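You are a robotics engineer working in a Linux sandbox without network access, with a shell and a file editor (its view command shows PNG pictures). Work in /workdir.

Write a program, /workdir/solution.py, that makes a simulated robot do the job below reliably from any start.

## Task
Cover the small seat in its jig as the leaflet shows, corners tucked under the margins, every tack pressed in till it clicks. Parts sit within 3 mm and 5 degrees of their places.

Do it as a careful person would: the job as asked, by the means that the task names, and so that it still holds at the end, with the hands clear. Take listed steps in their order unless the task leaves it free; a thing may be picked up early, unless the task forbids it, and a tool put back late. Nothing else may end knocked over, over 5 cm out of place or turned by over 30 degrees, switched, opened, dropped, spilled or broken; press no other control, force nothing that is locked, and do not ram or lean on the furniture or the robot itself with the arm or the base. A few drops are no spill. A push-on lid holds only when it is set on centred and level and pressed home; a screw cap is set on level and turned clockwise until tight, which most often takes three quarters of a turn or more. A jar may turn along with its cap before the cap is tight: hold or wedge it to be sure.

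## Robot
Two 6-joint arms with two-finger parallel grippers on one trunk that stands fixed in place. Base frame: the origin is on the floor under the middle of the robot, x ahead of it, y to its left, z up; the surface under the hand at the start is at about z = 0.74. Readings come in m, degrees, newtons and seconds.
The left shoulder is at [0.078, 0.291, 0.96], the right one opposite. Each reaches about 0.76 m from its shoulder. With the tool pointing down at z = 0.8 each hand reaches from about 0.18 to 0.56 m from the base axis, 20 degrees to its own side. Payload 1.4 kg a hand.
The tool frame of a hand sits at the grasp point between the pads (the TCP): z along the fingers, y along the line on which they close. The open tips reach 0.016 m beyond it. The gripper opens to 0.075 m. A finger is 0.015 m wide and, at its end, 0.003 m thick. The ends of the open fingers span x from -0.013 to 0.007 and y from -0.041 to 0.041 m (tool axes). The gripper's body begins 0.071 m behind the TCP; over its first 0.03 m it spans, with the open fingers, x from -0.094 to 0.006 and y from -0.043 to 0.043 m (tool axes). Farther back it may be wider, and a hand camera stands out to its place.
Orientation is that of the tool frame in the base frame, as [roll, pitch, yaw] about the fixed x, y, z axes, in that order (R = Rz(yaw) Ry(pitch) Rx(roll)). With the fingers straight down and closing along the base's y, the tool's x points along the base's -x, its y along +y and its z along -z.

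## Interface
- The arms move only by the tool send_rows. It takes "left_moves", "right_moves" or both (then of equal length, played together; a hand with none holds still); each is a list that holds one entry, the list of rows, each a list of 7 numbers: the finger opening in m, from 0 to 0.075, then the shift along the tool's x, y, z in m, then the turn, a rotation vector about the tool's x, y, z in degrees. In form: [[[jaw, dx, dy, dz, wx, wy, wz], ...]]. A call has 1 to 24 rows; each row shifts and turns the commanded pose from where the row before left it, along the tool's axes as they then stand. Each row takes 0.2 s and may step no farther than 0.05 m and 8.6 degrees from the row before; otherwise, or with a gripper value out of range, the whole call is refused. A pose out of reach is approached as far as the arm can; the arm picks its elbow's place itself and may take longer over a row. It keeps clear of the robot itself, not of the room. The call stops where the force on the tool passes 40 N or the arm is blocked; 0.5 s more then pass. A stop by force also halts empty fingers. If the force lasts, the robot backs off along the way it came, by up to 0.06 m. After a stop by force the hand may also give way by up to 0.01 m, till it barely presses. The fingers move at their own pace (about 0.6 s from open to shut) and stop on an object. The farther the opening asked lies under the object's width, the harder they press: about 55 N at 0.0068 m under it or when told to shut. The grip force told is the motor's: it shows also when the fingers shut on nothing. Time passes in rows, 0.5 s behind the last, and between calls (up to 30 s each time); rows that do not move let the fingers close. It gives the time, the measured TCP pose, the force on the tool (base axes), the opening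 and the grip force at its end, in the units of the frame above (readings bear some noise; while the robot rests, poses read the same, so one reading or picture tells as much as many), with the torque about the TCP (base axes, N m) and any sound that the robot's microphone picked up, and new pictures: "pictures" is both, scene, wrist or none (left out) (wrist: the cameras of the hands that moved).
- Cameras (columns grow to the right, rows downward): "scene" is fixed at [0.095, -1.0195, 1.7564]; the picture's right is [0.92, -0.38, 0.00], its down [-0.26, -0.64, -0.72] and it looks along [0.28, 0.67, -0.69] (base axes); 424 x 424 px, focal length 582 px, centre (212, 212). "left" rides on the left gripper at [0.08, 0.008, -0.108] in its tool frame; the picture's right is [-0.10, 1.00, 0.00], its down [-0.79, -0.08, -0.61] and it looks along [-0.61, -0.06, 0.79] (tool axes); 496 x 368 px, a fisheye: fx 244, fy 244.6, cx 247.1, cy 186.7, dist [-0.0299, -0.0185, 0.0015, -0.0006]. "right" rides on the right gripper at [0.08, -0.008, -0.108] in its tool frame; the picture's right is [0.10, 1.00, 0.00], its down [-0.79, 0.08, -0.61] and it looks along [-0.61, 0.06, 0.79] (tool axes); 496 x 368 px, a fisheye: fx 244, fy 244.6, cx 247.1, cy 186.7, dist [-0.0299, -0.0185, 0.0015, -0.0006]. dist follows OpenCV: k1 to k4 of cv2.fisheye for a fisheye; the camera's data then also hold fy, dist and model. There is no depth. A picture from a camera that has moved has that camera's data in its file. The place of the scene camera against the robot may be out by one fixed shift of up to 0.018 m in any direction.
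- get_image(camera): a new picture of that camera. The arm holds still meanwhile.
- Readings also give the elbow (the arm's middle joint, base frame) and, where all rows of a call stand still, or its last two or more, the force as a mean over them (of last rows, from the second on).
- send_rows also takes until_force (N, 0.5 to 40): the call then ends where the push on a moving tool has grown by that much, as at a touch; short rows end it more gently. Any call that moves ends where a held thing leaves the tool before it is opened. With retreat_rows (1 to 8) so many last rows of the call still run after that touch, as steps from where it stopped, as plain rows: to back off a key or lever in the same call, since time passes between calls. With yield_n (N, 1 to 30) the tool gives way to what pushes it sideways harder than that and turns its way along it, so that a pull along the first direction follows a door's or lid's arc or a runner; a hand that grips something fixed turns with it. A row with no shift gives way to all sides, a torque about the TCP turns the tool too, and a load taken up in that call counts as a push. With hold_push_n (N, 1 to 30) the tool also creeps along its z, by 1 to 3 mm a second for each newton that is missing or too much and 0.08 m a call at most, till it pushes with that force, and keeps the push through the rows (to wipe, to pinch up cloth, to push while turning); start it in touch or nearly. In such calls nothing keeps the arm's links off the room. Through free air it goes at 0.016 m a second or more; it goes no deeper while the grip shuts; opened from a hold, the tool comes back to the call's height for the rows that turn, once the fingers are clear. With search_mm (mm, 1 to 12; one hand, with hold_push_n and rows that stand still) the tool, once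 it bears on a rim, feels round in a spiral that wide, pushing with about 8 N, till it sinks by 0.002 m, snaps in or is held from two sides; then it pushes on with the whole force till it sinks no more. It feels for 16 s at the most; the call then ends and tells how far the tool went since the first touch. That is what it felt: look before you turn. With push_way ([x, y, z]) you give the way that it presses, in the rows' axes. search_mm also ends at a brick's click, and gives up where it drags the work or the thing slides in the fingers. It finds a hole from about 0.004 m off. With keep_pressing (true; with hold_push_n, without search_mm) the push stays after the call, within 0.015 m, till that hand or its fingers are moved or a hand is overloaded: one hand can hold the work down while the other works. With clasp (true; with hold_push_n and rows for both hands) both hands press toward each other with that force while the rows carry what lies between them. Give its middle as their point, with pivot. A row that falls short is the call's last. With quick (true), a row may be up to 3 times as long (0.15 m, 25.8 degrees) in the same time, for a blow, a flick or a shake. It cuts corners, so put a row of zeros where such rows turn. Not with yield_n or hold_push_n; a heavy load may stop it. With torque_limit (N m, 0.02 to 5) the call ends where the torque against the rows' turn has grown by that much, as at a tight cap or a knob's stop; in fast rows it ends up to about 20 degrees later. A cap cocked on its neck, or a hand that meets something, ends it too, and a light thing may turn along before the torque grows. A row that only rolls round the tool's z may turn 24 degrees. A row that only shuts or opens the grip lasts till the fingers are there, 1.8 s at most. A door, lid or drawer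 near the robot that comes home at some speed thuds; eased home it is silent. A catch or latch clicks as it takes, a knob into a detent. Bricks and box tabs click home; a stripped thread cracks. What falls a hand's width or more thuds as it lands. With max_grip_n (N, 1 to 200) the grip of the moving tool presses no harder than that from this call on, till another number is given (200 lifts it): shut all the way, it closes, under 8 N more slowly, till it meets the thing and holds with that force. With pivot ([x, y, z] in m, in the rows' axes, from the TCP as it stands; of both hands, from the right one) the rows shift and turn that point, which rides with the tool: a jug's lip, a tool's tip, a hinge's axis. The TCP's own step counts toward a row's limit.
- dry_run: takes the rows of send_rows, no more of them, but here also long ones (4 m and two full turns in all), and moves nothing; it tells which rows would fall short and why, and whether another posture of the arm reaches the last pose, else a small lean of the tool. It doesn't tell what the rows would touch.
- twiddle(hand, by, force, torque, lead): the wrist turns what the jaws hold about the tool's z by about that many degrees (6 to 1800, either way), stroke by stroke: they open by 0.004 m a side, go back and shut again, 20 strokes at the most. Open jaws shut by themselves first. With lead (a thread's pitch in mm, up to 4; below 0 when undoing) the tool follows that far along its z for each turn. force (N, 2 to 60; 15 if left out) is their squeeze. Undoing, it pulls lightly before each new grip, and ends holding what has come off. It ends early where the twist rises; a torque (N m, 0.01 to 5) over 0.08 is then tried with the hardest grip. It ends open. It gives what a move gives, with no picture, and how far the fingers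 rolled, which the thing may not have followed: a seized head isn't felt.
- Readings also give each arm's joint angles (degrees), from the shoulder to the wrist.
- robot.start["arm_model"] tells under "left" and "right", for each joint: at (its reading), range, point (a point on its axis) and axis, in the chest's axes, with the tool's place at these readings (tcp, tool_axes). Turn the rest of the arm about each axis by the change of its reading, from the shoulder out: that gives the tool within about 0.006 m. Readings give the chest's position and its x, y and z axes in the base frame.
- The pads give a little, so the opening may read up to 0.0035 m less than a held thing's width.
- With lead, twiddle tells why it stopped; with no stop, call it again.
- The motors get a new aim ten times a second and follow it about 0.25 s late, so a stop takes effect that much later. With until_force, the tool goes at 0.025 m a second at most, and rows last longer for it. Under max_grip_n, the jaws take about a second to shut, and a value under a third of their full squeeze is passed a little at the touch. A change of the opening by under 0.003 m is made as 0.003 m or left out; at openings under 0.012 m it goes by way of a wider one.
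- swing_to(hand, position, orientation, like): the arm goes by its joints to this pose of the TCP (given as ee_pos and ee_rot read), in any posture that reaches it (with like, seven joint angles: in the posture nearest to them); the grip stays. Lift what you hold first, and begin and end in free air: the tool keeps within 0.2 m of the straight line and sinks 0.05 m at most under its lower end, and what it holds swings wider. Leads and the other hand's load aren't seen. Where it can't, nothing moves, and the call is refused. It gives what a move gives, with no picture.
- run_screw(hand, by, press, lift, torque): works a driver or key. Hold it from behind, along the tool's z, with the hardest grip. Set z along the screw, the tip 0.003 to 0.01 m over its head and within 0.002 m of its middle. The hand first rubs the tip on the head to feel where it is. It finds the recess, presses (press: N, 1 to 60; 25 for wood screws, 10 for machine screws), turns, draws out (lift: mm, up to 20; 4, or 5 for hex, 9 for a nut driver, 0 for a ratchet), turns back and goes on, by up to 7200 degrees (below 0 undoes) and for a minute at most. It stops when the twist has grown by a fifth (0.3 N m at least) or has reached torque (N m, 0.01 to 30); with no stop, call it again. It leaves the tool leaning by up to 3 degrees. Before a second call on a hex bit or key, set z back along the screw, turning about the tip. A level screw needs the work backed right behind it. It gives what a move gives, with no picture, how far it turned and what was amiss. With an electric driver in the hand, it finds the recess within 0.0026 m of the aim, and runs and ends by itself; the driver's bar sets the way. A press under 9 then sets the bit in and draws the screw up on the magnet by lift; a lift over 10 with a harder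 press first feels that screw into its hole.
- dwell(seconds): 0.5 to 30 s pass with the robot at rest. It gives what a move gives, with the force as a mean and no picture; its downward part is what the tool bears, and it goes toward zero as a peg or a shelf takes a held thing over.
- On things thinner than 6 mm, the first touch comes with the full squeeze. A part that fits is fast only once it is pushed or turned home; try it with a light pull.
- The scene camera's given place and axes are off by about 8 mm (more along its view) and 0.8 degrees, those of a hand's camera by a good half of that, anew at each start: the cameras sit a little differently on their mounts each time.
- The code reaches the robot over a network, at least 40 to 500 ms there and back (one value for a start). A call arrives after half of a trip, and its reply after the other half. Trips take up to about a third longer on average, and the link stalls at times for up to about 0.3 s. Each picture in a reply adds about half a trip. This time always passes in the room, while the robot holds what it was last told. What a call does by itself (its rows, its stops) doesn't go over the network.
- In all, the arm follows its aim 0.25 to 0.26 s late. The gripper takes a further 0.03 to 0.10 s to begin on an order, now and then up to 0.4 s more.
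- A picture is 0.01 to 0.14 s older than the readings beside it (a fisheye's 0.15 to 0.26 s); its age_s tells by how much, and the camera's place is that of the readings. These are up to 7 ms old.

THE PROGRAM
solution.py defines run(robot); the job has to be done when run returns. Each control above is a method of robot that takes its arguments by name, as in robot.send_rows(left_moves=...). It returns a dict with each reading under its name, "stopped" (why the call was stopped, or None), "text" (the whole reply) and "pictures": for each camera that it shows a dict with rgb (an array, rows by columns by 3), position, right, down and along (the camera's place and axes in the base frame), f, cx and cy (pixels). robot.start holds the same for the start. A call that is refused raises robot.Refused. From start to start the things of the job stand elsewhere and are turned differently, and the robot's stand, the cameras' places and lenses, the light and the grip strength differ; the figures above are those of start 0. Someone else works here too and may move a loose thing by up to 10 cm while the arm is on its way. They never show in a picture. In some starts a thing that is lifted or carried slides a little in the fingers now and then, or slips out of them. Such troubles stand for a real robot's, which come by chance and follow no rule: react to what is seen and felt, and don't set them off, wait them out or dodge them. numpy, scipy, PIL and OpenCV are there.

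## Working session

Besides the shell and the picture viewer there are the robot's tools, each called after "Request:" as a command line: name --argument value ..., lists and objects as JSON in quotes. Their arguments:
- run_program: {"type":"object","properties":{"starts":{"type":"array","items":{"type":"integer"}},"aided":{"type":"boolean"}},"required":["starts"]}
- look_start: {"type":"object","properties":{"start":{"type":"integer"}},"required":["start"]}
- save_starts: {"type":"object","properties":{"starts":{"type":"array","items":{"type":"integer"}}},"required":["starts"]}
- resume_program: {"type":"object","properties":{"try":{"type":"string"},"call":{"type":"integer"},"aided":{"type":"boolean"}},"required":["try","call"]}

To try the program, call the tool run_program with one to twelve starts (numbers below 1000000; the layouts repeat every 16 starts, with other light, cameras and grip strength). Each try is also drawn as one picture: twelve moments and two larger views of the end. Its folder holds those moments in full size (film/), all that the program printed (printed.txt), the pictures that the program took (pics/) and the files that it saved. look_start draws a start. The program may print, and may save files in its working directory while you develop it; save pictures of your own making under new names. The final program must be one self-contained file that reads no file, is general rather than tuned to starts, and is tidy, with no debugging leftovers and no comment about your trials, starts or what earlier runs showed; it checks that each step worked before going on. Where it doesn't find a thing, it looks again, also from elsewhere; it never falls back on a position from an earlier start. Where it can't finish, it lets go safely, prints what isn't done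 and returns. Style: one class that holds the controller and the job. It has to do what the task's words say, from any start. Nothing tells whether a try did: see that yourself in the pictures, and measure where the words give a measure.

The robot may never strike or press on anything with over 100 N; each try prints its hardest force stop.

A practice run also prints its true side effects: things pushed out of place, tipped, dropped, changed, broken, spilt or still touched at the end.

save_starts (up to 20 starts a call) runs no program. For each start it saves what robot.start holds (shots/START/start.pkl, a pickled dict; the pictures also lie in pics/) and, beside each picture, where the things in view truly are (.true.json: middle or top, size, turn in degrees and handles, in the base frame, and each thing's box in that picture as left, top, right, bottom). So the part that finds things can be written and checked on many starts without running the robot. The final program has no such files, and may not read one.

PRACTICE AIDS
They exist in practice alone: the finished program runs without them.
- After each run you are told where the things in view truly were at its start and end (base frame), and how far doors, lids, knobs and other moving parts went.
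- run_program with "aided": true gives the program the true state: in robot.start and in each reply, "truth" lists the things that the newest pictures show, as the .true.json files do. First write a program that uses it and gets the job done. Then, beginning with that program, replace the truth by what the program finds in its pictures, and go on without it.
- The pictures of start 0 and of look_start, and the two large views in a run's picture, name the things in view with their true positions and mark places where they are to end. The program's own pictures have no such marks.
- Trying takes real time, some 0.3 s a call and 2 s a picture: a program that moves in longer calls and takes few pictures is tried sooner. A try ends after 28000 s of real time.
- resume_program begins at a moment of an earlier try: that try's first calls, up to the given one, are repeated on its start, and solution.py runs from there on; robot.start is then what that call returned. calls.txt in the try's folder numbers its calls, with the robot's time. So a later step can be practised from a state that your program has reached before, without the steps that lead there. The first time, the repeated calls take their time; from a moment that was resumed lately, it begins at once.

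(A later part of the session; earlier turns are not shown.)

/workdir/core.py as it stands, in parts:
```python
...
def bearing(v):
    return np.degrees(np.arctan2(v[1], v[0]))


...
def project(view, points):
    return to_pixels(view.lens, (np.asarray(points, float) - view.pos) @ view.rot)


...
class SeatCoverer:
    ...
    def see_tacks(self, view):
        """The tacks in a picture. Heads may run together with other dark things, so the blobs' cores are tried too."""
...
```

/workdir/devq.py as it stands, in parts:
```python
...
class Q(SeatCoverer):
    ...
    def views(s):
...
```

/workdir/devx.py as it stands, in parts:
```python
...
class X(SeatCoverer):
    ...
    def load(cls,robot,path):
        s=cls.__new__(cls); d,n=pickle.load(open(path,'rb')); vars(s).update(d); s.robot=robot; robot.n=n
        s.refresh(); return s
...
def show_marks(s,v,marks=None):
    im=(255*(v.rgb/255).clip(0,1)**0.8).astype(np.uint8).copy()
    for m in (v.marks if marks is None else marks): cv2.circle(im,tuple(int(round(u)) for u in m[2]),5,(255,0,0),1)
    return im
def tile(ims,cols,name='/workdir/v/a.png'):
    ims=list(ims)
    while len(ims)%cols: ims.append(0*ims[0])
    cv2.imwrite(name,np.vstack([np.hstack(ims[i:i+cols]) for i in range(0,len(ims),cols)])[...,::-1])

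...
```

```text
truly, at the end (base frame, m): firm foam slab middle [0.51, -0.029, 0.771], turned -90.0 degrees; drilled seat ply middle [0.51, -0.029, 0.79], turned -90.0 degrees; press tack middle [0.586, 0.031, 0.798], turned 144.0 degrees; press tack middle [0.434, 0.031, 0.798], turned 137.0 degrees; press tack middle [0.54, 0.072, 0.798], turned -160.0 degrees; press tack middle [0.434, -0.029, 0.798], turned -157.0 degrees; press tack middle [0.48, 0.072, 0.798], turned 157.0 degrees; press tack middle [0.586, -0.089, 0.798], turned -149.0 degrees; press tack middle [0.54, -0.13, 0.798], turned -159.0 degrees; press tack middle [0.48, -0.13, 0.798], turned 32.0 degrees; press tack middle [0.586, -0.029, 0.798], turned -163.0 degrees; press tack middle [0.434, -0.089, 0.798], turned -156.0 degrees; yellow air stapler magazine slide middle [0.365, 0.868, 0.762], slid to 0.0 (shut 0.0, open 0.11)
truly, parts that move: front left linen corner turns from -60 (shut) to 93 (open) degrees: -35.1 at the start, -35.4 to 91.3 on the way, 90.7 at the end; left linen margin turns from -60 (shut) to 93 (open) degrees: -35.1 at the start, -35.5 to 91.8 on the way, 91.2 at the end; front right linen corner turns from -60 (shut) to 93 (open) degrees: -35.1 at the start, -35.7 to 92.1 on the way, 90.7 at the end; right linen margin turns from -60 (shut) to 93 (open) degrees: -35.1 at the start, -35.7 to 92.6 on the way, 91.2 at the end; front linen margin turns from -60 (shut) to 93 (open) degrees: -35.1 at the start, -35.6 to 92.2 on the way, 91.2 at the end; back right linen corner turns from -60 (shut) to 93 (open) degrees: -35.1 at the start, -35.6 to 93 on the way, 90.7 at the end; yellow air stapler magazine slide slides from 0 (shut) to 110 (open) mm: 0 at the start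, 0 to 0 on the way, 0 at the end; back left linen corner turns from -60 (shut) to 93 (open) degrees: -35.1 at the start, -35.4 to 91.2 on the way, 90.7 at the end
a tack doesn't click; going on
a tack doesn't click; going on
a tack doesn't stand in its eyelet; going on
The seat is covered, and all ten tacks have clicked.

start 238: the program ran to its end; ended at 1604 s after 655 calls; force stops 2, the hardest at 40 N; side effects: none; picture: runs/064_start238/film.png
truly, at the start (base frame, m): firm foam slab middle [0.485, 0.325, 0.775], turned -90.0 degrees; drilled seat ply middle [0.485, -0.285, 0.765], turned -90.0 degrees; press tack middle [0.235, 0.408, 0.748], turned -126.0 degrees; press tack middle [0.301, 0.188, 0.76], turned 25.0 degrees; press tack middle [0.258, 0.161, 0.76], turned -115.0 degrees; press tack middle [0.272, 0.244, 0.76], turned 56.0 degrees; press tack middle [0.294, 0.362, 0.76], turned 170.0 degrees; press tack middle [0.232, -0.104, 0.748], turned 86.0 degrees; press tack middle [0.233, -0.006, 0.748], turned -110.0 degrees; press tack middle [0.282, -0.12, 0.76], turned -53.0 degrees; press tack middle [0.27, -0.271, 0.76], turned 78.0 degrees; press tack middle [0.349, -0.168, 0.76], turned 81.0 degrees; front linen margin middle [0.354, 0.02, 0.812], turned to -35.1 degrees (shut -60.0, open 93.0); front right linen corner middle [0.368, -0.097, 0.811], turned to -35.1 degrees (shut -60.0, open 93.0); front left linen corner middle [0.368, 0.137, 0.811], turned to -35.1 degrees (shut -60.0, open 93.0); right linen margin middle [0.46, -0.111, 0.812], turned to -35.1 degrees (shut -60.0, open 93.0)
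truly, at the end (base frame, m): firm foam slab middle [0.459, 0.021, 0.771], turned -90.0 degrees; drilled seat ply middle [0.459, 0.021, 0.79], turned -89.0 degrees; press tack middle [0.384, 0.02, 0.798], turned 165.0 degrees; press tack middle [0.535, 0.081, 0.798], turned 158.0 degrees; press tack middle [0.488, 0.122, 0.798], turned 150.0 degrees; press tack middle [0.428, 0.121, 0.798], turned 162.0 degrees; press tack middle [0.383, 0.08, 0.798], turned 137.0 degrees; press tack middle [0.536, -0.039, 0.798], turned -161.0 degrees; press tack middle [0.491, -0.08, 0.798], turned -123.0 degrees; press tack middle [0.431, -0.081, 0.798], turned -173.0 degrees; press tack middle [0.384, -0.04, 0.798], turned -136.0 degrees; press tack middle [0.535, 0.021, 0.798], turned -134.0 degrees
truly, parts that move: front linen margin turns from -60 (shut) to 93 (open) degrees: -35.1 at the start, -60 to 91.6 on the way, 91 at the end; front right linen corner turns from -60 (shut) to 93 (open) degrees: -35.1 at the start, -35.4 to 91 on the way, 90.6 at the end; front left linen corner turns from -60 (shut) to 93 (open) degrees: -35.1 at the start, -35.4 to 91 on the way, 90.7 at the end; right linen margin turns from -60 (shut) to 93 (open) degrees: -35.1 at the start, -35.7 to 91.5 on the way, 91.1 at the end; left linen margin turns from -60 (shut) to 93 (open) degrees: -35.1 at the start, -35.4 to 91.2 on the way, 91.2 at the end; back left linen corner turns from -60 (shut) to 93 (open) degrees: -35.1 at the start, -35.3 to 92.7 on the way, 90.7 at the end; back right linen corner turns from -60 (shut) to 93 (open) degrees: -35.1 at the start, -35.4 to 91 on the way, 90.7 at the end; back linen margin turns from -60 (shut) to 93 (open) degrees: -35.1 at the start,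 -35.6 to 91.5 on the way, 91.1 at the end
the fingers don't get hold of the foam; looking again
The seat is covered, and all ten tacks have clicked.

start 235: the program ran to its end; ended at 754 s after 354 calls; force stops 0; side effects: none; picture: runs/064_start235/film.png
truly, at the start (base frame, m): firm foam slab middle [0.535, 0.275, 0.775], turned -90.0 degrees; drilled seat ply middle [0.535, -0.335, 0.765], turned -90.0 degrees; press tack middle [0.321, 0.325, 0.76], turned 67.0 degrees; press tack middle [0.4, 0.26, 0.76], turned 19.0 degrees; press tack middle [0.383, 0.125, 0.76], turned 69.0 degrees; press tack middle [0.285, 0.231, 0.748], turned 167.0 degrees; press tack middle [0.308, 0.434, 0.748], turned -162.0 degrees; press tack middle [0.33, -0.491, 0.748], turned 58.0 degrees; press tack middle [0.33, -0.312, 0.76], turned 128.0 degrees; press tack middle [0.432, -0.194, 0.76], turned 92.0 degrees; press tack middle [0.311, -0.259, 0.76], turned 162.0 degrees; press tack middle [0.421, -0.245, 0.76], turned 111.0 degrees; front linen margin middle [0.404, -0.03, 0.812], turned to -35.1 degrees (shut -60.0, open 93.0); front right linen corner middle [0.418, -0.147, 0.811], turned to -35.1 degrees (shut -60.0, open 93.0); front left linen corner middle [0.418, 0.087, 0.811], turned to -35.1 degrees (shut -60.0, open 93.0); left linen margin middle [0.51, 0.101, 0.812], turned to -35.1 degrees (shut -60.0, open 93.0)
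truly, at the end (base frame, m): firm foam slab middle [0.512, -0.03, 0.771], turned -90.0 degrees; drilled seat ply middle [0.512, -0.031, 0.79], turned -90.0 degrees; press tack middle [0.324, 0.324, 0.76], turned -20.0 degrees; press tack middle [0.482, 0.07, 0.799], turned 110.0 degrees; press tack middle [0.542, 0.07, 0.798], turned -180.0 degrees; press tack middle [0.588, 0.029, 0.798], turned 145.0 degrees; press tack middle [0.33, -0.491, 0.748], turned 58.0 degrees; press tack middle [0.333, -0.31, 0.76], turned 42.0 degrees; press tack middle [0.436, -0.194, 0.76], turned 6.0 degrees; press tack middle [0.313, -0.255, 0.76], turned 75.0 degrees; press tack middle [0.415, -0.246, 0.76], turned -163.0 degrees
truly, parts that move: front linen margin turns from -60 (shut) to 93 (open) degrees: -35.1 at the start, -35.7 to 88 on the way, 88 at the end; front right linen corner turns from -60 (shut) to 93 (open) degrees: -35.1 at the start, -35.3 to 92.5 on the way, 90.1 at the end; front left linen corner turns from -60 (shut) to 93 (open) degrees: -35.1 at the start, -35.3 to 90.9 on the way, 90.4 at the end; left linen margin turns from -60 (shut) to 93 (open) degrees: -35.1 at the start, -40.1 to 91.5 on the way, 90.6 at the end; back left linen corner turns from -60 (shut) to 93 (open) degrees: -35.1 at the start, -35.3 to 91.6 on the way, 90.4 at the end; yellow air stapler magazine slide slides from 0 (shut) to 110 (open) mm: 0 at the start, 0 to 0 on the way, 0 at the end; right linen margin turns from -60 (shut) to 93 (open) degrees: -35.1 at the start, -35.4 to 87.7 on the way, 87.7 at the end; back right linen corner turns from -60 (shut) to 93 (open) degrees: -35.1 at the start, -35.3 to 90.7 on the way, 90.7 at the end
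ck; going on
neither hand can press a tack; going on
neither hand can press a tack; going on
neither hand can press a tack; going on
neither hand can press a tack; going on
neither hand can press a tack; going on
neither hand can press a tack; going on
neither hand can press a tack; going on
neither hand can press a tack; going on
neither hand can press a tack; going on
neither hand can press a tack; going on
neither hand can press a tack; going on
neither hand can press a tack; going on
neither hand can press a tack; going on
neither hand can press a tack; going on
neither hand can press a tack; going on
neither hand can press a tack; going on
neither hand can press a tack; going on
neither hand can press a tack; going on
neither hand can press a tack; going on
neither hand can press a tack; going on
neither hand can press a tack; going on
neither hand can press a tack; going on
neither hand can press a tack; going on
neither hand can press a tack; going on
neither hand can press a tack; going on
neither hand can press a tack; going on
neither hand can press a tack; going on
neither hand can press a tack; going on
neither hand can press a tack; going on
neither hand can press a tack; going on
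neither hand can press a tack; going on
neither hand can press a tack; going on
neither hand can press a tack; going on
neither hand can press a tack; going on
neither hand can press a tack; going on
neither hand can press a tack; going on
neither hand can press a tack; going on
neither hand can press a tack; going on
neither hand can press a tack; going on
neither hand can press a tack; going on
neither hand can press a tack; going on
neither hand can press a tack; going on
neither hand can press a tack; going on
neither hand can press a tack; going on
neither hand can press a tack; going on
neither hand can press a tack; going on
neither hand can press a tack; going on
neither hand can press a tack; going on
neither hand can press a tack; going on
neither hand can press a tack; going on
neither hand can press a tack; going on
neither hand can press a tack; going on
neither hand can press a tack; going on
neither hand can press a tack; going on
neither hand can press a tack; going on
neither hand can press a tack; going on
neither hand can press a tack; going on
neither hand can press a tack; going on
neither hand can press a tack; going on
neither hand can press a tack; going on
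neither hand can press a tack; going on
Not done: only 2 of the 10 tacks have clicked.

start 236: the program ran to its end; ended at 1882 s after 683 calls; force stops 1, the hardest at 40 N; side effects: none; picture: runs/064_start236/film.png
truly, at the start (base frame, m): firm foam slab middle [0.535, 0.175, 0.775], turned -90.0 degrees; drilled seat ply middle [0.535, -0.435, 0.765], turned -90.0 degrees; press tack middle [0.34, 0.03, 0.76], turned 107.0 degrees; press tack middle [0.326, -0.127, 0.76], turned 133.0 degrees; press tack middle [0.413, 0.11, 0.76], turned -67.0 degrees; press tack middle [0.331, 0.394, 0.748], turned -121.0 degrees; press tack middle [0.335, 0.169, 0.76], turned 90.0 degrees; press tack middle [0.416, -0.471, 0.76], turned 66.0 degrees; press tack middle [0.335, -0.336, 0.76], turned -87.0 degrees; press tack middle [0.402, -0.278, 0.76], turned 101.0 degrees; press tack middle [0.344, -0.249, 0.76], turned 28.0 degrees; press tack middle [0.337, -0.41, 0.76], turned -103.0 degrees; front left linen corner middle [0.418, -0.013, 0.811], turned to -35.1 degrees (shut -60.0, open 93.0); front right linen corner middle [0.418, -0.247, 0.811], turned to -35.1 degrees (shut -60.0, open 93.0); front linen margin middle [0.403, -0.13, 0.812], turned to -35.1 degrees (shut -60.0, open 93.0); left linen margin middle [0.51, 0.001, 0.812], turned to -35.1 degrees (shut -60.0, open 93.0)
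truly, at the end (base frame, m): firm foam slab middle [0.511, -0.129, 0.771], turned -89.0 degrees; drilled seat ply middle [0.51, -0.13, 0.791], turned -90.0 degrees; press tack middle [0.539, -0.029, 0.798], turned 172.0 degrees; press tack middle [0.54, -0.231, 0.798], turned -145.0 degrees; press tack middle [0.585, -0.07, 0.798], turned 116.0 degrees; press tack middle [0.433, -0.071, 0.798], turned -51.0 degrees; press tack middle [0.479, -0.03, 0.798], turned 150.0 degrees; press tack middle [0.434, -0.191, 0.798], turned -136.0 degrees; press tack middle [0.48, -0.232, 0.798], turned -162.0 degrees; press tack middle [0.434, -0.131, 0.798], turned -127.0 degrees; press tack middle [0.586, -0.19, 0.798], turned -139.0 degrees; press tack middle [0.586, -0.13, 0.798], turned -152.0 degrees; front right linen corner middle [0.438, -0.227, 0.796], turned to 90.6 degrees (shut -60.0, open 93.0); right linen margin middle [0.511, -0.234, 0.798], turned to 90.6 degrees (shut -60.0, open 93.0)
truly, parts that move: front left linen corner turns from -60 (shut) to 93 (open) degrees: -35.1 at the start, -35.7 to 91.2 on the way, 90.7 at the end; front right linen corner turns from -60 (shut) to 93 (open) degrees: -35.1 at the start, -35.5 to 91.1 on the way, 90.6 at the end; front linen margin turns from -60 (shut) to 93 (open) degrees: -35.1 at the start, -35.8 to 91.7 on the way, 90.9 at the end; left linen margin turns from -60 (shut) to 93 (open) degrees: -35.1 at the start, -35.6 to 91.7 on the way, 91.2 at the end; yellow air stapler magazine slide slides from 0 (shut) to 110 (open) mm: 0 at the start, 0 to 0 on the way, 0 at the end; right linen margin turns from -60 (shut) to 93 (open) degrees: -35.1 at the start, -36.1 to 91.6 on the way, 90.6 at the end; yellow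 air stapler trigger turns from 0 (shut) to 14 (open) degrees: -0 at the start, -0 to -0 on the way, -0 at the end; back right linen corner turns from -60 (shut) to 93 (open) degrees: -35.1 at the start, -35.9 to 92.4 on the way, 90.3 at the end
the right hand doesn't get to its place; trying again
a tack isn't where it was; going on
The seat is covered, and all ten tacks have clicked.

start 231: the program ran to its end; ended at 1605 s after 653 calls; force stops 0; side effects: none; picture: runs/064_start231/film.png
truly, at the start (base frame, m): firm foam slab middle [0.485, 0.225, 0.775], turned -90.0 degrees; drilled seat ply middle [0.485, -0.385, 0.765], turned -90.0 degrees; press tack middle [0.356, 0.146, 0.76], turned -36.0 degrees; press tack middle [0.265, 0.057, 0.76], turned 25.0 degrees; press tack middle [0.266, 0.225, 0.76], turned 48.0 degrees; press tack middle [0.273, 0.17, 0.76], turned 120.0 degrees; press tack middle [0.34, 0.339, 0.76], turned 131.0 degrees; press tack middle [0.344, -0.267, 0.76], turned 158.0 degrees; press tack middle [0.242, -0.425, 0.748], turned 121.0 degrees; press tack middle [0.306, -0.059, 0.76], turned -79.0 degrees; press tack middle [0.271, -0.177, 0.76], turned -7.0 degrees; press tack middle [0.343, -0.358, 0.76], turned -152.0 degrees; front left linen corner middle [0.368, 0.037, 0.811], turned to -35.1 degrees (shut -60.0, open 93.0); front right linen corner middle [0.368, -0.197, 0.811], turned to -35.1 degrees (shut -60.0, open 93.0); left linen margin middle [0.46, 0.051, 0.812], turned to -35.1 degrees (shut -60.0, open 93.0); right linen margin middle [0.46, -0.211, 0.812], turned to -35.1 degrees (shut -60.0, open 93.0)
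truly, at the end (base frame, m): firm foam slab middle [0.459, -0.08, 0.771], turned -89.0 degrees; drilled seat ply middle [0.459, -0.08, 0.79], turned -90.0 degrees; press tack middle [0.534, -0.019, 0.798], turned 119.0 degrees; press tack middle [0.488, 0.022, 0.798], turned 170.0 degrees; press tack middle [0.382, -0.02, 0.798], turned 165.0 degrees; press tack middle [0.428, 0.021, 0.798], turned 170.0 degrees; press tack middle [0.383, -0.08, 0.798], turned 158.0 degrees; press tack middle [0.429, -0.181, 0.798], turned -123.0 degrees; press tack middle [0.383, -0.14, 0.798], turned -163.0 degrees; press tack middle [0.489, -0.181, 0.797], turned 169.0 degrees; press tack middle [0.535, -0.139, 0.798], turned -134.0 degrees; press tack middle [0.535, -0.079, 0.798], turned -165.0 degrees; front right linen corner middle [0.387, -0.177, 0.796], turned to 90.7 degrees (shut -60.0, open 93.0); right linen margin middle [0.459, -0.184, 0.798], turned to 91.2 degrees (shut -60.0, open 93.0)
truly, parts that move: front left linen corner turns from -60 (shut) to 93 (open) degrees: -35.1 at the start, -35.4 to 91 on the way, 90.7 at the end; front right linen corner turns from -60 (shut) to 93 (open) degrees: -35.1 at the start, -35.4 to 93 on the way, 90.7 at the end; left linen margin turns from -60 (shut) to 93 (open) degrees: -35.1 at the start, -35.5 to 91.5 on the way, 91.2 at the end; right linen margin turns from -60 (shut) to 93 (open) degrees: -35.1 at the start, -35.4 to 91.4 on the way, 91.2 at the end; front linen margin turns from -60 (shut) to 93 (open) degrees: -35.1 at the start, -37.3 to 92 on the way, 91.2 at the end; back right linen corner turns from -60 (shut) to 93 (open) degrees: -35.1 at the start, -35.3 to 93 on the way, 90.7 at the end; yellow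 air stapler magazine slide slides from 0 (shut) to 110 (open) mm: 0 at the start, 0 to 0 on the way, 0 at the end; yellow air stapler trigger turns from 0 (shut) to 14 (open) degrees: -0 at the start, -0 to -0 on the way, -0 at the end
neither hand can get at a tack; going on
neither hand can get at a tack; going on
The seat is covered, and all ten tacks have clicked.

start 239: the program ran to its end; ended at 1431 s after 609 calls; force stops 2, the hardest at 40 N; side effects: none; picture: runs/064_start239/film.png
truly, at the start (base frame, m): firm foam slab middle [0.535, 0.225, 0.775], turned -90.0 degrees; drilled seat ply middle [0.535, -0.385, 0.765], turned -90.0 degrees; press tack middle [0.343, -0.112, 0.76], turned 83.0 degrees; press tack middle [0.288, 0.077, 0.748], turned -69.0 degrees; press tack middle [0.311, -0.003, 0.76], turned 161.0 degrees; press tack middle [0.406, 0.181, 0.76], turned -154.0 degrees; press tack middle [0.404, 0.387, 0.748], turned -68.0 degrees; press tack middle [0.337, -0.235, 0.76], turned 92.0 degrees; press tack middle [0.348, -0.071, 0.76], turned -105.0 degrees; press tack middle [0.379, -0.201, 0.76], turned -34.0 degrees; press tack middle [0.416, -0.37, 0.76], turned -18.0 degrees; press tack middle [0.303, -0.387, 0.76], turned -45.0 degrees; front linen margin middle [0.404, -0.08, 0.812], turned to -35.1 degrees (shut -60.0, open 93.0); front left linen corner middle [0.418, 0.037, 0.811], turned to -35.1 degrees (shut -60.0, open 93.0); front right linen corner middle [0.418, -0.197, 0.811], turned to -35.1 degrees (shut -60.0, open 93.0); left linen margin middle [0.51, 0.051, 0.812], turned to -35.1 degrees (shut -60.0, open 93.0)
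truly, at the end (base frame, m): firm foam slab middle [0.511, -0.078, 0.771], turned -90.0 degrees; drilled seat ply middle [0.51, -0.079, 0.79], turned -90.0 degrees; press tack middle [0.586, -0.139, 0.798], turned -136.0 degrees; press tack middle [0.54, 0.022, 0.798], turned 177.0 degrees; press tack middle [0.586, -0.019, 0.798], turned -87.0 degrees; press tack middle [0.48, 0.021, 0.798], turned 120.0 degrees; press tack middle [0.434, -0.02, 0.798], turned 149.0 degrees; press tack middle [0.48, -0.181, 0.798], turned -137.0 degrees; press tack middle [0.54, -0.18, 0.798], turned 167.0 degrees; press tack middle [0.434, -0.08, 0.798], turned 180.0 degrees; press tack middle [0.586, -0.079, 0.798], turned 179.0 degrees; press tack middle [0.434, -0.14, 0.798], turned 171.0 degrees; yellow air stapler magazine slide middle [0.364, 0.818, 0.762], slid to 0.0 (shut 0.0, open 0.11); yellow air stapler hose coupler middle [0.256, 0.882, 0.762], turned -82.0 degrees; yellow air stapler trigger middle [0.414, 0.864, 0.762], turned to -0.0 degrees (shut 0.0, open 14.0); front right linen corner middle [0.439, -0.176, 0.796], turned to 90.7 degrees (shut -60.0, open 93.0)
truly, parts that move: front linen margin turns from -60 (shut) to 93 (open) degrees: -35.1 at the start, -35.4 to 92.4 on the way, 91.2 at the end; front left linen corner turns from -60 (shut) to 93 (open) degrees: -35.1 at the start, -35.2 to 92.1 on the way, 90.7 at the end; front right linen corner turns from -60 (shut) to 93 (open) degrees: -35.1 at the start, -35.3 to 91.9 on the way, 90.7 at the end; left linen margin turns from -60 (shut) to 93 (open) degrees: -35.1 at the start, -35.6 to 92.8 on the way, 90.7 at the end; back left linen corner turns from -60 (shut) to 93 (open) degrees: -35.1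 at the start, -35.6 to 90.9 on the way, 90.7 at the end; yellow air stapler magazine slide slides from 0 (shut) to 110 (open) mm: 0 at the start, 0 to 0 on the way, 0 at the end; yellow air stapler trigger turns from 0 (shut) to 14 (open) degrees: -0 at the start, -0 to -0 on the way, -0 at the end; right linen margin turns from -60 (shut) to 93 (open) degrees: -35.1 at the start, -35.4 to 91.5 on the way, 90.7 at the end
The seat is covered, and all ten tacks have clicked.
```

Request:
save_starts --starts '[227,259,235,233,243]'

```text
shots/227: start.pkl, pics/000_scene.true.json, pics/000_right.true.json, pics/000_left.true.json
shots/259: start.pkl, pics/000_scene.true.json, pics/000_right.true.json, pics/000_left.true.json
shots/235: start.pkl, pics/000_scene.true.json, pics/000_right.true.json, pics/000_left.true.json
shots/233: start.pkl, pics/000_scene.true.json, pics/000_right.true.json, pics/000_left.true.json
shots/243: start.pkl, pics/000_scene.true.json, pics/000_right.true.json, pics/000_left.true.json
```

```bash
cd /workdir && cat t84.py; head -n 8 runs/064_start235/printed.txt; tail -n 12 runs/064_start235/calls.txt | cut -c1-220; ls runs/064_start235/pics | tail -n 12
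```

```text
import sys,glob,os,json,cv2,numpy as np
sys.path.insert(0,'/workdir')
from core import *
d=sys.argv[1]; p=np.array(eval(sys.argv[2])); maxd=float(sys.argv[3]); r=int(sys.argv[4]) if len(sys.argv)>4 else 45
ims=[]
for f in sorted(glob.glob(f'runs/{d}/pics/*.json'),key=lambda f:int(os.path.basename(f).split('_')[0])):
    if 'scene' in f: continue
    j=json.load(open(f))
    v=Bag(pos=np.array(j['position']),rot=np.array([j[k] for k in ('right','down','along')]).T,lens=Bag(focal=np.array([j['f'],j['fy']]),centre=np.array([j['cx'],j['cy']]),dist=np.array(j['dist'])))
    px=project(v,p); D=np.linalg.norm(p-v.pos)
    if D<maxd and 20<px[0]<476 and 10<px[1]<290:
        im=cv2.getRectSubPix(cv2.imread(f[:-5]+'.png'),(2*r,2*r),tuple(map(float,px))); im=cv2.resize((255*(im/255)**0.8).astype(np.uint8),(200,200),interpolation=cv2.INTER_CUBIC)
        cv2.putText(im,os.path.basename(f)[:-5]+' %d'%(D*1000),(2,14),0,0.5,(0,255,255),1); ims.append(im)
print(len(ims)); ims=ims[-35:]
while len(ims)%7: ims.append(0*ims[0])
cv2.imwrite('v/a.png',np.vstack([np.hstack(ims[i:i+7]) for i in range(0,len(ims),7)]))
neither hand can press a tack; going on
neither hand can press a tack; going on
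neither hand can press a tack; going on
neither hand can press a tack; going on
neither hand can press a tack; going on
neither hand can press a tack; going on
neither hand can press a tack; going on
neither hand can press a tack; going on
343 738.7 s send_rows
344 739.8 s send_rows
345 740.8 s send_rows
346 741.9 s send_rows
347 742.9 s send_rows
348 744.0 s send_rows
349 745.1 s send_rows
350 746.2 s send_rows
351 747.3 s send_rows
352 748.4 s send_rows
353 749.1 s send_rows
354 754.3 s send_rows
275_left.json
275_left.png
277_left.json
277_left.png
280_left.json
280_left.png
293_left.json
293_left.png
296_left.json
296_left.png
306_left.json
306_left.png
```

```bash
cd /workdir && cat > t96.py <<'EOF'
from devq import *
run=sys.argv[1]
s=Q(run); V={v.name:v for v in s.views()}
pickle.dump((V,{k:v for k,v in vars(s).items() if k!='robot'}),open(f'q{run.split("start")[1]}.pkl','wb'))
print(s.origin,len(V),list(V)[-8:])
EOF
python t96.py 064_start235; python - <<'EOF'
import sys; sys.path.insert(0,'/workdir')
from devq import *
V,d=pickle.load(open('/workdir/q235.pkl','rb')); s=Q.__new__(Q); vars(s).update(d)
ims=[]
for n in list(V)[-6:]:
    v=V[n]; T=s.see_tacks(v); im=show_marks(s,v)
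    for t in T: cv2.circle(im,tuple(int(u) for u in project(v,t.head)),12,(0,255,255),1)
    cv2.putText(im,n,(2,14),0,0.5,(255,255,0)); ims.append(im)
    print(n,[((t.head*1000).round().tolist(),round(t.score,2),t.axis.round(1).tolist()) for t in T])
tile(ims,3)
EOF
```

```text
[ 0.5019 -0.0179  0.752 ] 57 ['259_left', '268_left', '275_left', '277_left', '280_left', '293_left', '296_left', '306_left']
275_left [([25.0, 103.0, 54.0], np.float64(1.13), [0.6, -0.8, 0.0])]
277_left [([-104.0, 289.0, 8.0], np.float64(1.36), [-0.9, -0.3, 0.0])]
280_left [([-184.0, 360.0, 8.0], np.float64(1.51), [-0.4, -0.9, 0.0]), ([-209.0, 465.0, -4.0], np.float64(0.69), [0.9, 0.4, 0.0]), ([-104.0, 289.0, 8.0], np.float64(1.54), [-1.0, -0.3, 0.0])]
293_left [([-90.0, 179.0, 8.0], np.float64(1.17), [0.7, 0.7, 0.0]), ([-37.0, 103.0, 54.0], np.float64(0.96), [0.8, -0.6, 0.0])]
296_left [([26.0, 103.0, 54.0], np.float64(1.13), [0.9, -0.5, 0.0]), ([68.0, 60.0, 54.0], np.float64(0.69), [-0.9, -0.4, 0.0]), ([-184.0, 361.0, 8.0], np.float64(1.33), [-0.6, -0.8, 0.0]), ([-91.0, 179.0, 8.0], np.float64(1.09), [0.7, 0.7, 0.0])]
306_left []
```

View /workdir/v/a.png

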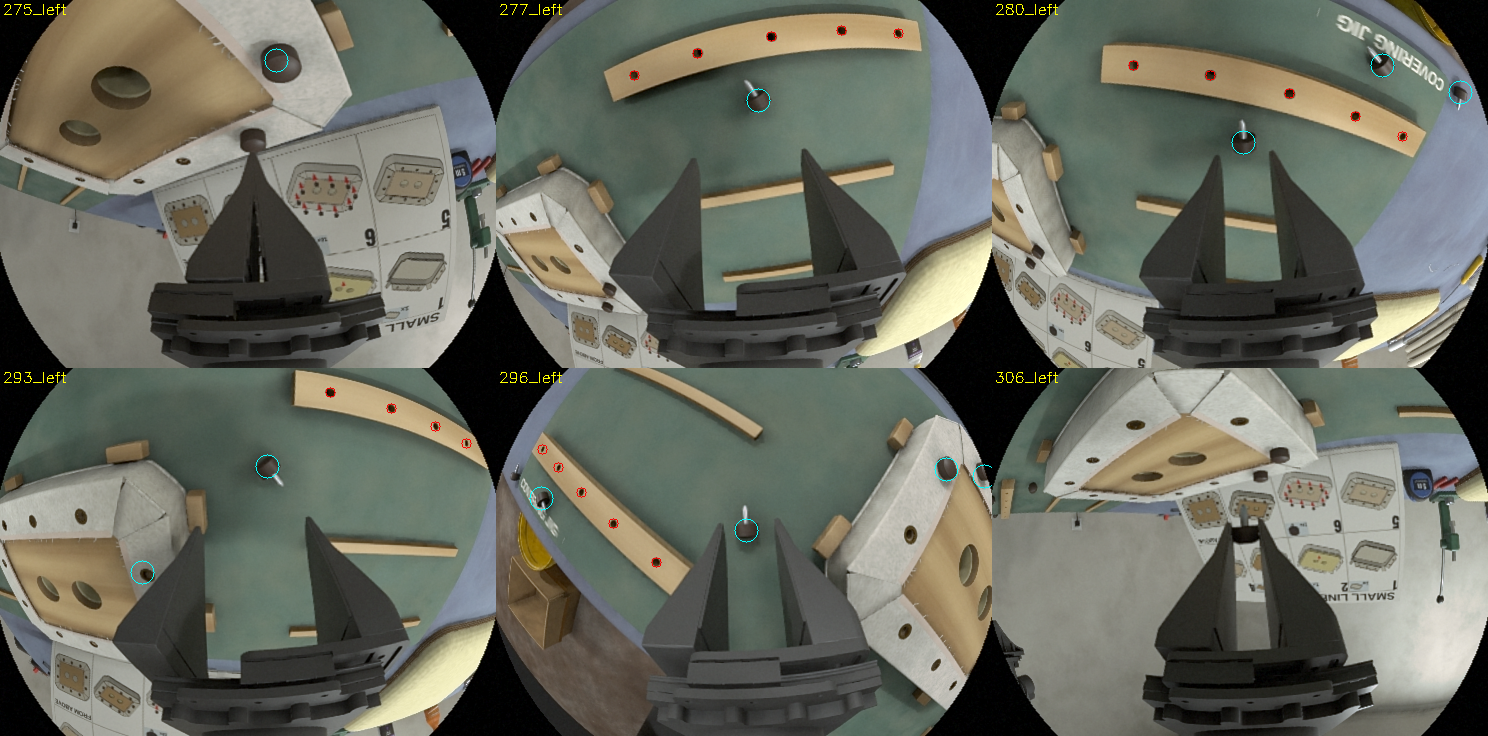

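```bash
cd /workdir && python t96.py 064_start227 & cd /workdir; python t96.py 064_start259; wait; cat > t97.py <<'EOF'
from devq import *
V,d=pickle.load(open(f'/workdir/q{sys.argv[1]}.pkl','rb')); s=Q.__new__(Q); vars(s).update(d)
p=np.array(eval(sys.argv[2])); ims=[]
for n,v in V.items():
    c=project(v,p); D=np.linalg.norm(p-v.pos)
    if D>0.27 or not (20<c[0]<476 and 10<c[1]<260): continue
    T=[t for t in s.see_tacks(v) if np.linalg.norm(t.head-p)<0.04]; r=int(0.03/D*244)
    a=cv2.resize(cv2.getRectSubPix(v.rgb,(2*r+1,2*r+1),tuple(map(float,c))),(170,170),interpolation=cv2.INTER_CUBIC); a=(255*(a/220).clip(0,1)**0.6).astype(np.uint8)
    cv2.putText(a,n,(0,12),0,0.45,(255,255,0)); ims.append(a)
    print(n,len(v.marks),((v.pos-p)*1000).round(),[((t.head*1000).round().tolist(),float(round(t.score,2)),t.axis.round(2).tolist()) for t in T])
tile(ims,8)
EOF
python t97.py 227 "[-0.231,-0.274,-0.008]"
```

```text
[ 0.5071 -0.136   0.752 ] 173 ['801_right', '804_left', '807_right', '809_right', '811_right', '813_right', '815_right', '817_right']
[ 0.5054 -0.1376  0.752 ] 183 ['840_right', '844_left', '846_left', '849_left', '852_left', '855_right', '858_left', '861_right']
018_right 5 [ 70.  72. 204.] [([-231.0, -273.0, -4.0], 0.99, [-0.63, -0.77, 0.0])]
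021_right 3 [ 101. -113.  213.] [([-231.0, -276.0, -4.0], 1.08, [-0.62, 0.79, 0.0])]
026_right 5 [ 67.  28. 226.] [([-233.0, -275.0, -8.0], 0.98, [0.0, 0.0, 1.0])]
194_right 5 [ 42.  23. 234.] [([-232.0, -275.0, -8.0], 1.05, [0.0, 0.0, 1.0])]
324_right 2 [ 98.  11. 160.] [([-230.0, -274.0, -4.0], 0.95, [-0.99, -0.15, 0.0])]
371_right 0 [-32.  16. 168.] [([-230.0, -274.0, -8.0], 1.14, [0.0, 0.0, 1.0])]
374_right 4 [-27. -24. 166.] [([-230.0, -273.0, -8.0], 1.28, [0.0, 0.0, 1.0])]
377_right 5 [ -3.  12. 182.] [([-231.0, -275.0, -8.0], 1.05, [0.0, 0.0, 1.0])]
419_right 3 [-52. -30. 142.] []
678_right 5 [ 44.  19. 236.] []
690_right 3 [ 69.  51. 235.] []
742_right 5 [ 50. -21. 236.] []
754_right 5 [ 46.  19. 234.] []
809_right 5 [ 45.  18. 235.] []
```

View /workdir/v/a.png

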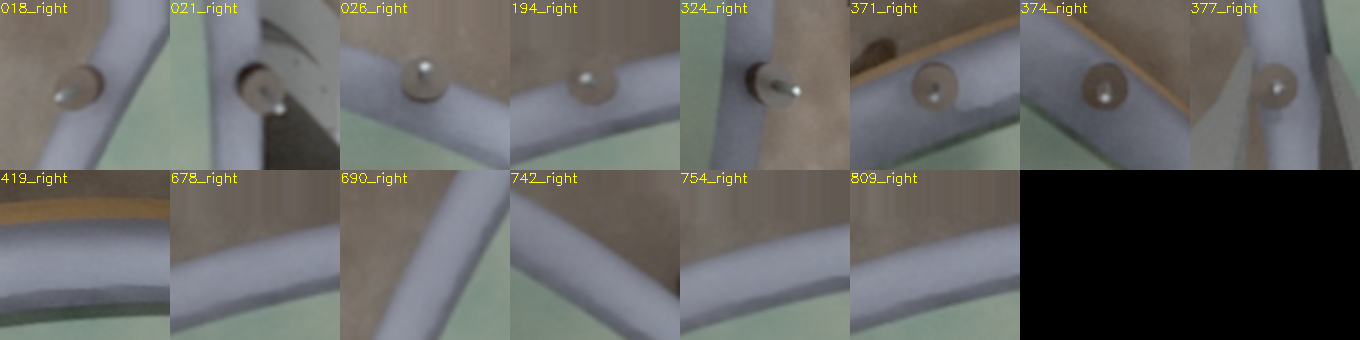

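```bash
cd /workdir && cat > t98.py <<'EOF'
from devq import *
V,d=pickle.load(open(f'/workdir/q{sys.argv[1]}.pkl','rb')); s=Q.__new__(Q); vars(s).update(d)
a,b=int(sys.argv[2]),int(sys.argv[3]); ims=[]
for n,v in V.items():
    if not a<=int(n.split('_')[0])<=b: continue
    T=s.see_tacks(v); im=show_marks(s,v,[])
    for t in T: cv2.circle(im,tuple(int(u) for u in project(v,t.head)),14,(0,255,255),1)
    im=cv2.resize(im,None,fx=0.75,fy=0.75,interpolation=cv2.INTER_AREA); cv2.putText(im,n,(2,14),0,0.5,(255,255,0)); ims.append(im)
    print(n,'tool',(v.tool_pos*1000).round(),[((t.head*1000).round().tolist(),float(round(t.score,2)),t.axis.round(1).tolist()) for t in T])
tile(ims,4)
EOF
python t98.py 227 374 425; sed -n 375,392p runs/064_start227/calls.txt
```

```text
374_right tool [-208. -252.   36.] [([-147.0, -475.0, -4.0], 0.76, [-1.0, 0.1, 0.0]), ([-230.0, -273.0, -8.0], 1.28, [0.0, 0.0, 1.0]), ([-122.0, -433.0, 8.0], 1.34, [-0.6, 0.8, 0.0]), ([-180.0, -327.0, 8.0], 1.65, [-1.0, 0.3, 0.0])]
377_right tool [-229. -275.   35.] [([-231.0, -275.0, -8.0], 1.05, [0.0, 0.0, 1.0])]
391_right tool [-160.  -62.   54.] [([-157.0, -92.0, 8.0], 1.23, [0.3, -0.9, 0.0]), ([-34.0, -105.0, 54.0], 1.16, [0.6, 0.8, 0.0]), ([23.0, -104.0, 54.0], 1.02, [0.5, 0.8, 0.0])]
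393_right tool [-158.  -84.   42.] [([23.0, -101.0, 54.0], 0.98, [1.0, -0.1, 0.0]), ([-34.0, -102.0, 54.0], 0.98, [1.0, 0.2, 0.0]), ([56.0, -66.0, 54.0], 0.7, [-0.0, -1.0, 0.0]), ([-157.0, -92.0, 8.0], 1.09, [0.3, -0.9, 0.0])]
400_right tool [ 73.  -2. 121.] [([61.0, -62.0, 54.0], 1.04, [-1.0, 0.0, 0.0])]
408_right tool [79. -3. 96.] [([26.0, -92.0, 54.0], 1.35, [0.7, -0.7, 0.0]), ([-5.0, 15.0, 54.0], 0.95, [0.2, 1.0, 0.0]), ([71.0, -62.0, 54.0], 1.31, [1.0, 0.2, 0.0]), ([71.0, -5.0, 54.0], 1.34, [0.9, 0.5, 0.0])]
415_right tool [79. -2. 96.] [([26.0, -91.0, 54.0], 1.36, [0.7, -0.7, 0.0]), ([-6.0, 16.0, 54.0], 0.99, [0.3, 1.0, 0.0]), ([70.0, -61.0, 54.0], 1.36, [1.0, 0.2, 0.0]), ([71.0, -4.0, 54.0], 1.38, [0.9, 0.5, 0.0])]
417_right tool [-147. -336.   56.] [([-179.0, -327.0, 8.0], 1.27, [-1.0, 0.3, 0.0]), ([-148.0, -474.0, -4.0], 1.18, [0.6, 0.8, 0.0])]
419_right tool [-182. -326.   41.] [([-145.0, -478.0, -4.0], 0.89, [-1.0, -0.3, 0.0]), ([-178.0, -327.0, 8.0], 1.58, [-1.0, 0.3, 0.0]), ([-60.0, -326.0, 8.0], 1.55, [1.0, -0.2, 0.0])]
375 929.0 s send_rows
376 930.5 s send_rows
377 933.3 s send_rows
378 934.1 s send_rows
379 939.6 s send_rows
380 940.4 s send_rows
381 943.0 s send_rows
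382 946.1 s send_rows
383 948.2 s send_rows
384 949.4 s send_rows
385 954.9 s send_rows
386 957.9 s send_rows
387 958.7 s send_rows
388 961.8 s send_rows
389 964.3 s send_rows
390 967.1 s send_rows
391 970.3 s send_rows
392 971.4 s send_rows
```

View /workdir/v/a.png

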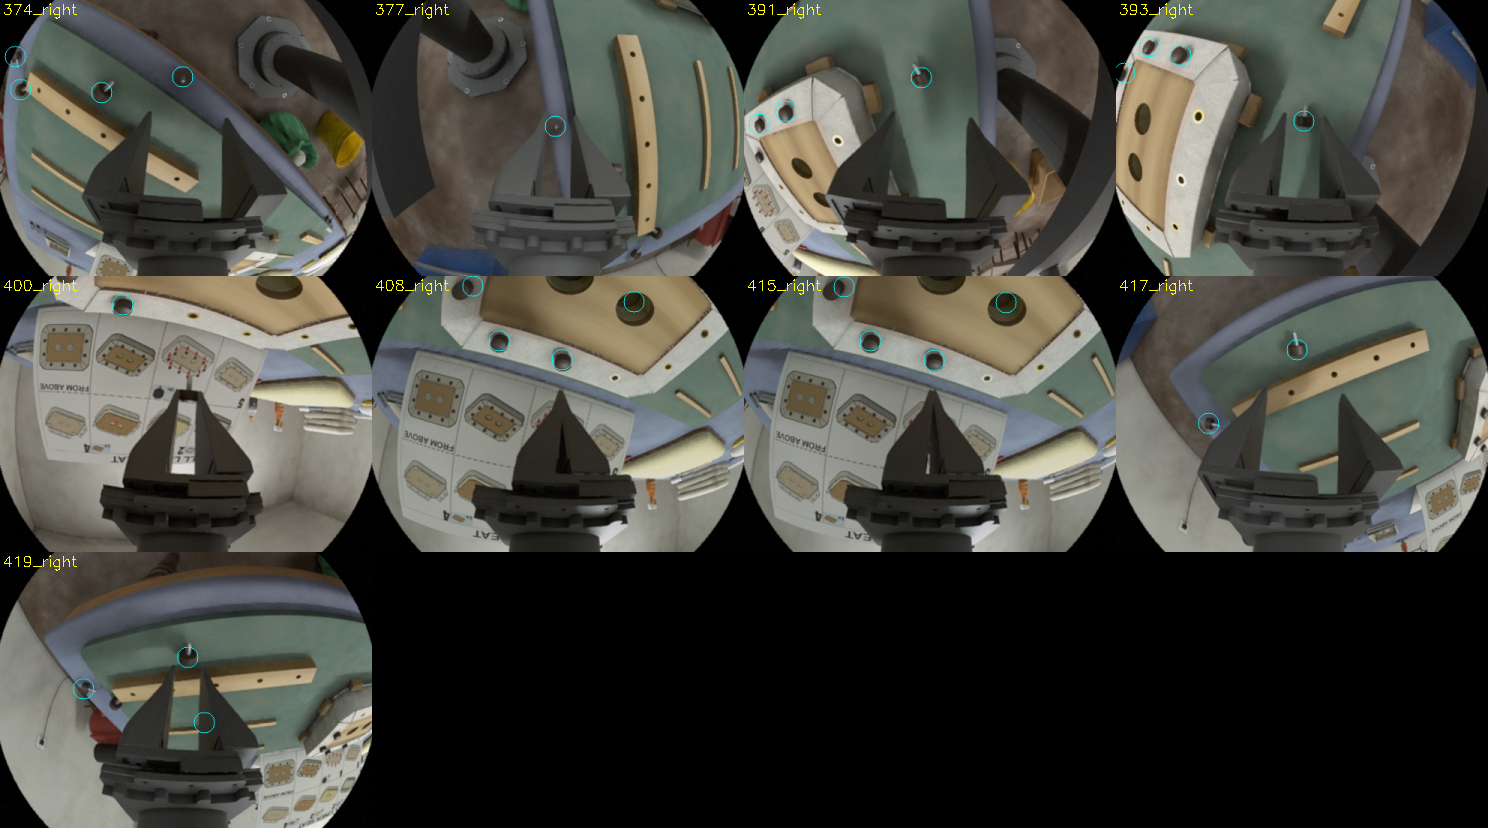

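```bash
cd /workdir && cat > t99.py <<'EOF'
from devq import *
V,d=pickle.load(open(f'/workdir/q{sys.argv[1]}.pkl','rb')); s=Q.__new__(Q); vars(s).update(d)
a,b=int(sys.argv[2]),int(sys.argv[3])
for n,v in V.items():
    if not a<=int(n.split('_')[0])<=b: continue
    T=[t for t in s.see_tacks(v) if t.head[2]<0.04]
    print(n[:5],(v.tool_pos*1000).round().astype(int).tolist(),' '.join('(%d,%d,%d %.1f %s)'%(*(t.head*1000),t.score,'U' if t.axis[2]>.9 else 'D' if t.axis[2]<-.9 else int(bearing(t.axis))) for t in T))
EOF
python t99.py 227 420 760
```

```text
430_r [-159, -61, 54] (-160,-91,8 1.2 -52)
433_r [-166, -86, 39] (-160,-90,8 1.0 -54)
440_r [-81, -64, 118] 
448_r [-71, -62, 95] 
455_r [-73, -59, 92] 
457_r [-92, -444, 55] (-121,-433,8 1.4 126) (-147,-473,-4 1.2 53)
459_r [-121, -430, 38] (-121,-433,8 1.5 125)
474_r [-158, -62, 54] (-161,-87,8 1.3 -54)
477_r [-165, -82, 39] (-161,-87,8 1.0 -53)
485_r [73, 55, 117] 
492_r [78, 56, 94] 
497_r [78, 58, 92] 
500_r [-120, -488, 45] (-147,-473,-4 1.0 53)
504_r [-151, -481, 31] (-147,-474,-4 0.9 54)
511_r [-77, -4, 119] 
521_r [-69, -1, 97] 
527_r [-72, -1, 91] 
532_l [-198, 216, 42] (-218,291,-4 1.3 168) (-218,236,-4 1.4 158)
538_r [-232, 243, 30] (-222,237,-4 1.2 152) (-222,292,-4 1.2 164)
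548_l [-195, 270, 43] (-154,459,-4 0.6 -94) (-218,290,-4 1.4 170)
554_r [-234, 294, 28] (-154,455,-4 1.2 35) (-223,291,-4 1.0 168)
569_r [-113, 193, 54] (-89,173,8 1.2 38)
574_l [-92, 168, 42] (-89,173,8 1.1 38)
584_l [28, 107, 121] 
595_l [32, 106, 94] 
601_l [31, 104, 93] 
603_l [-124, 455, 44] (-153,459,-8 1.3 U)
605_l [-139, 483, 36] (-154,460,-8 1.0 U)
607_l [-156, 462, 37] (-154,459,-8 1.1 U)
622_l [-161, 59, 54] (-154,88,8 1.2 35)
624_l [-160, 85, 44] (-155,89,8 1.1 34)
635_l [-33, 108, 119] 
646_l [-27, 103, 96] 
651_l [-29, 103, 93] 
653_l [-229, 208, 45] 
657_l [-125, 86, 104] 
659_l [-130, 257, 101] 
661_l [-125, 435, 103] 
663_l [38, 430, 103] 
666_l [10, 212, 100] 
669_r [-11, 48, 105] 
673_l [-84, 571, 107] 
676_r [-125, -80, 105] 
678_r [-121, -267, 106] 
680_r [-123, -444, 107] 
682_r [6, -403, 119] 
684_r [25, -205, 100] 
686_r [-3, -24, 101] 
688_r [-122, -91, 104] 
690_r [-125, -280, 106] 
692_r [-126, -456, 107] 
695_r [13, -398, 119] 
697_r [33, -233, 104] 
699_r [16, -48, 100] 
702_r [-146, 102, 103] 
706_l [-124, 270, 106] 
709_l [-126, 445, 103] 
711_l [31, 434, 102] (226,466,-4 1.1 11) (155,478,-4 1.3 52)
713_l [28, 231, 103] 
716_r [-8, 51, 104] 
719_l [-89, 581, 105] 
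722_l [-145, 76, 102] 
724_l [-141, 252, 103] 
726_l [-132, 426, 102] 
728_l [20, 406, 103] 
730_l [6, 213, 103] 
733_r [14, 23, 104] 
736_l [-89, 560, 105] 
739_r [-135, -77, 107] 
742_r [-127, -256, 107] 
744_r [-119, -433, 106] 
746_r [18, -408, 103] 
748_r [21, -204, 100] 
750_r [-6, -28, 99] 
752_r [-126, -78, 104] 
754_r [-120, -268, 105] 
756_r [-121, -447, 106] 
758_r [5, -404, 117] 
```

```bash
cd /workdir && python t98.py 227 530 575 >/dev/null; sed -n 533,550p runs/064_start227/calls.txt | tr '\n' ';'
```

```text
533 1336.1 s send_rows;534 1337.3 s send_rows;535 1342.0 s send_rows;536 1342.8 s send_rows;537 1345.5 s send_rows;538 1346.4 s send_rows;539 1347.3 s send_rows;540 1348.3 s send_rows;541 1349.7 s send_rows;542 1350.5 s send_rows;543 1355.3 s send_rows;544 1356.1 s send_rows;545 1359.9 s send_rows;546 1360.8 s send_rows;547 1366.0 s send_rows;548 1366.8 s send_rows;549 1369.5 s send_rows;550 1371.9 s send_rows;
```

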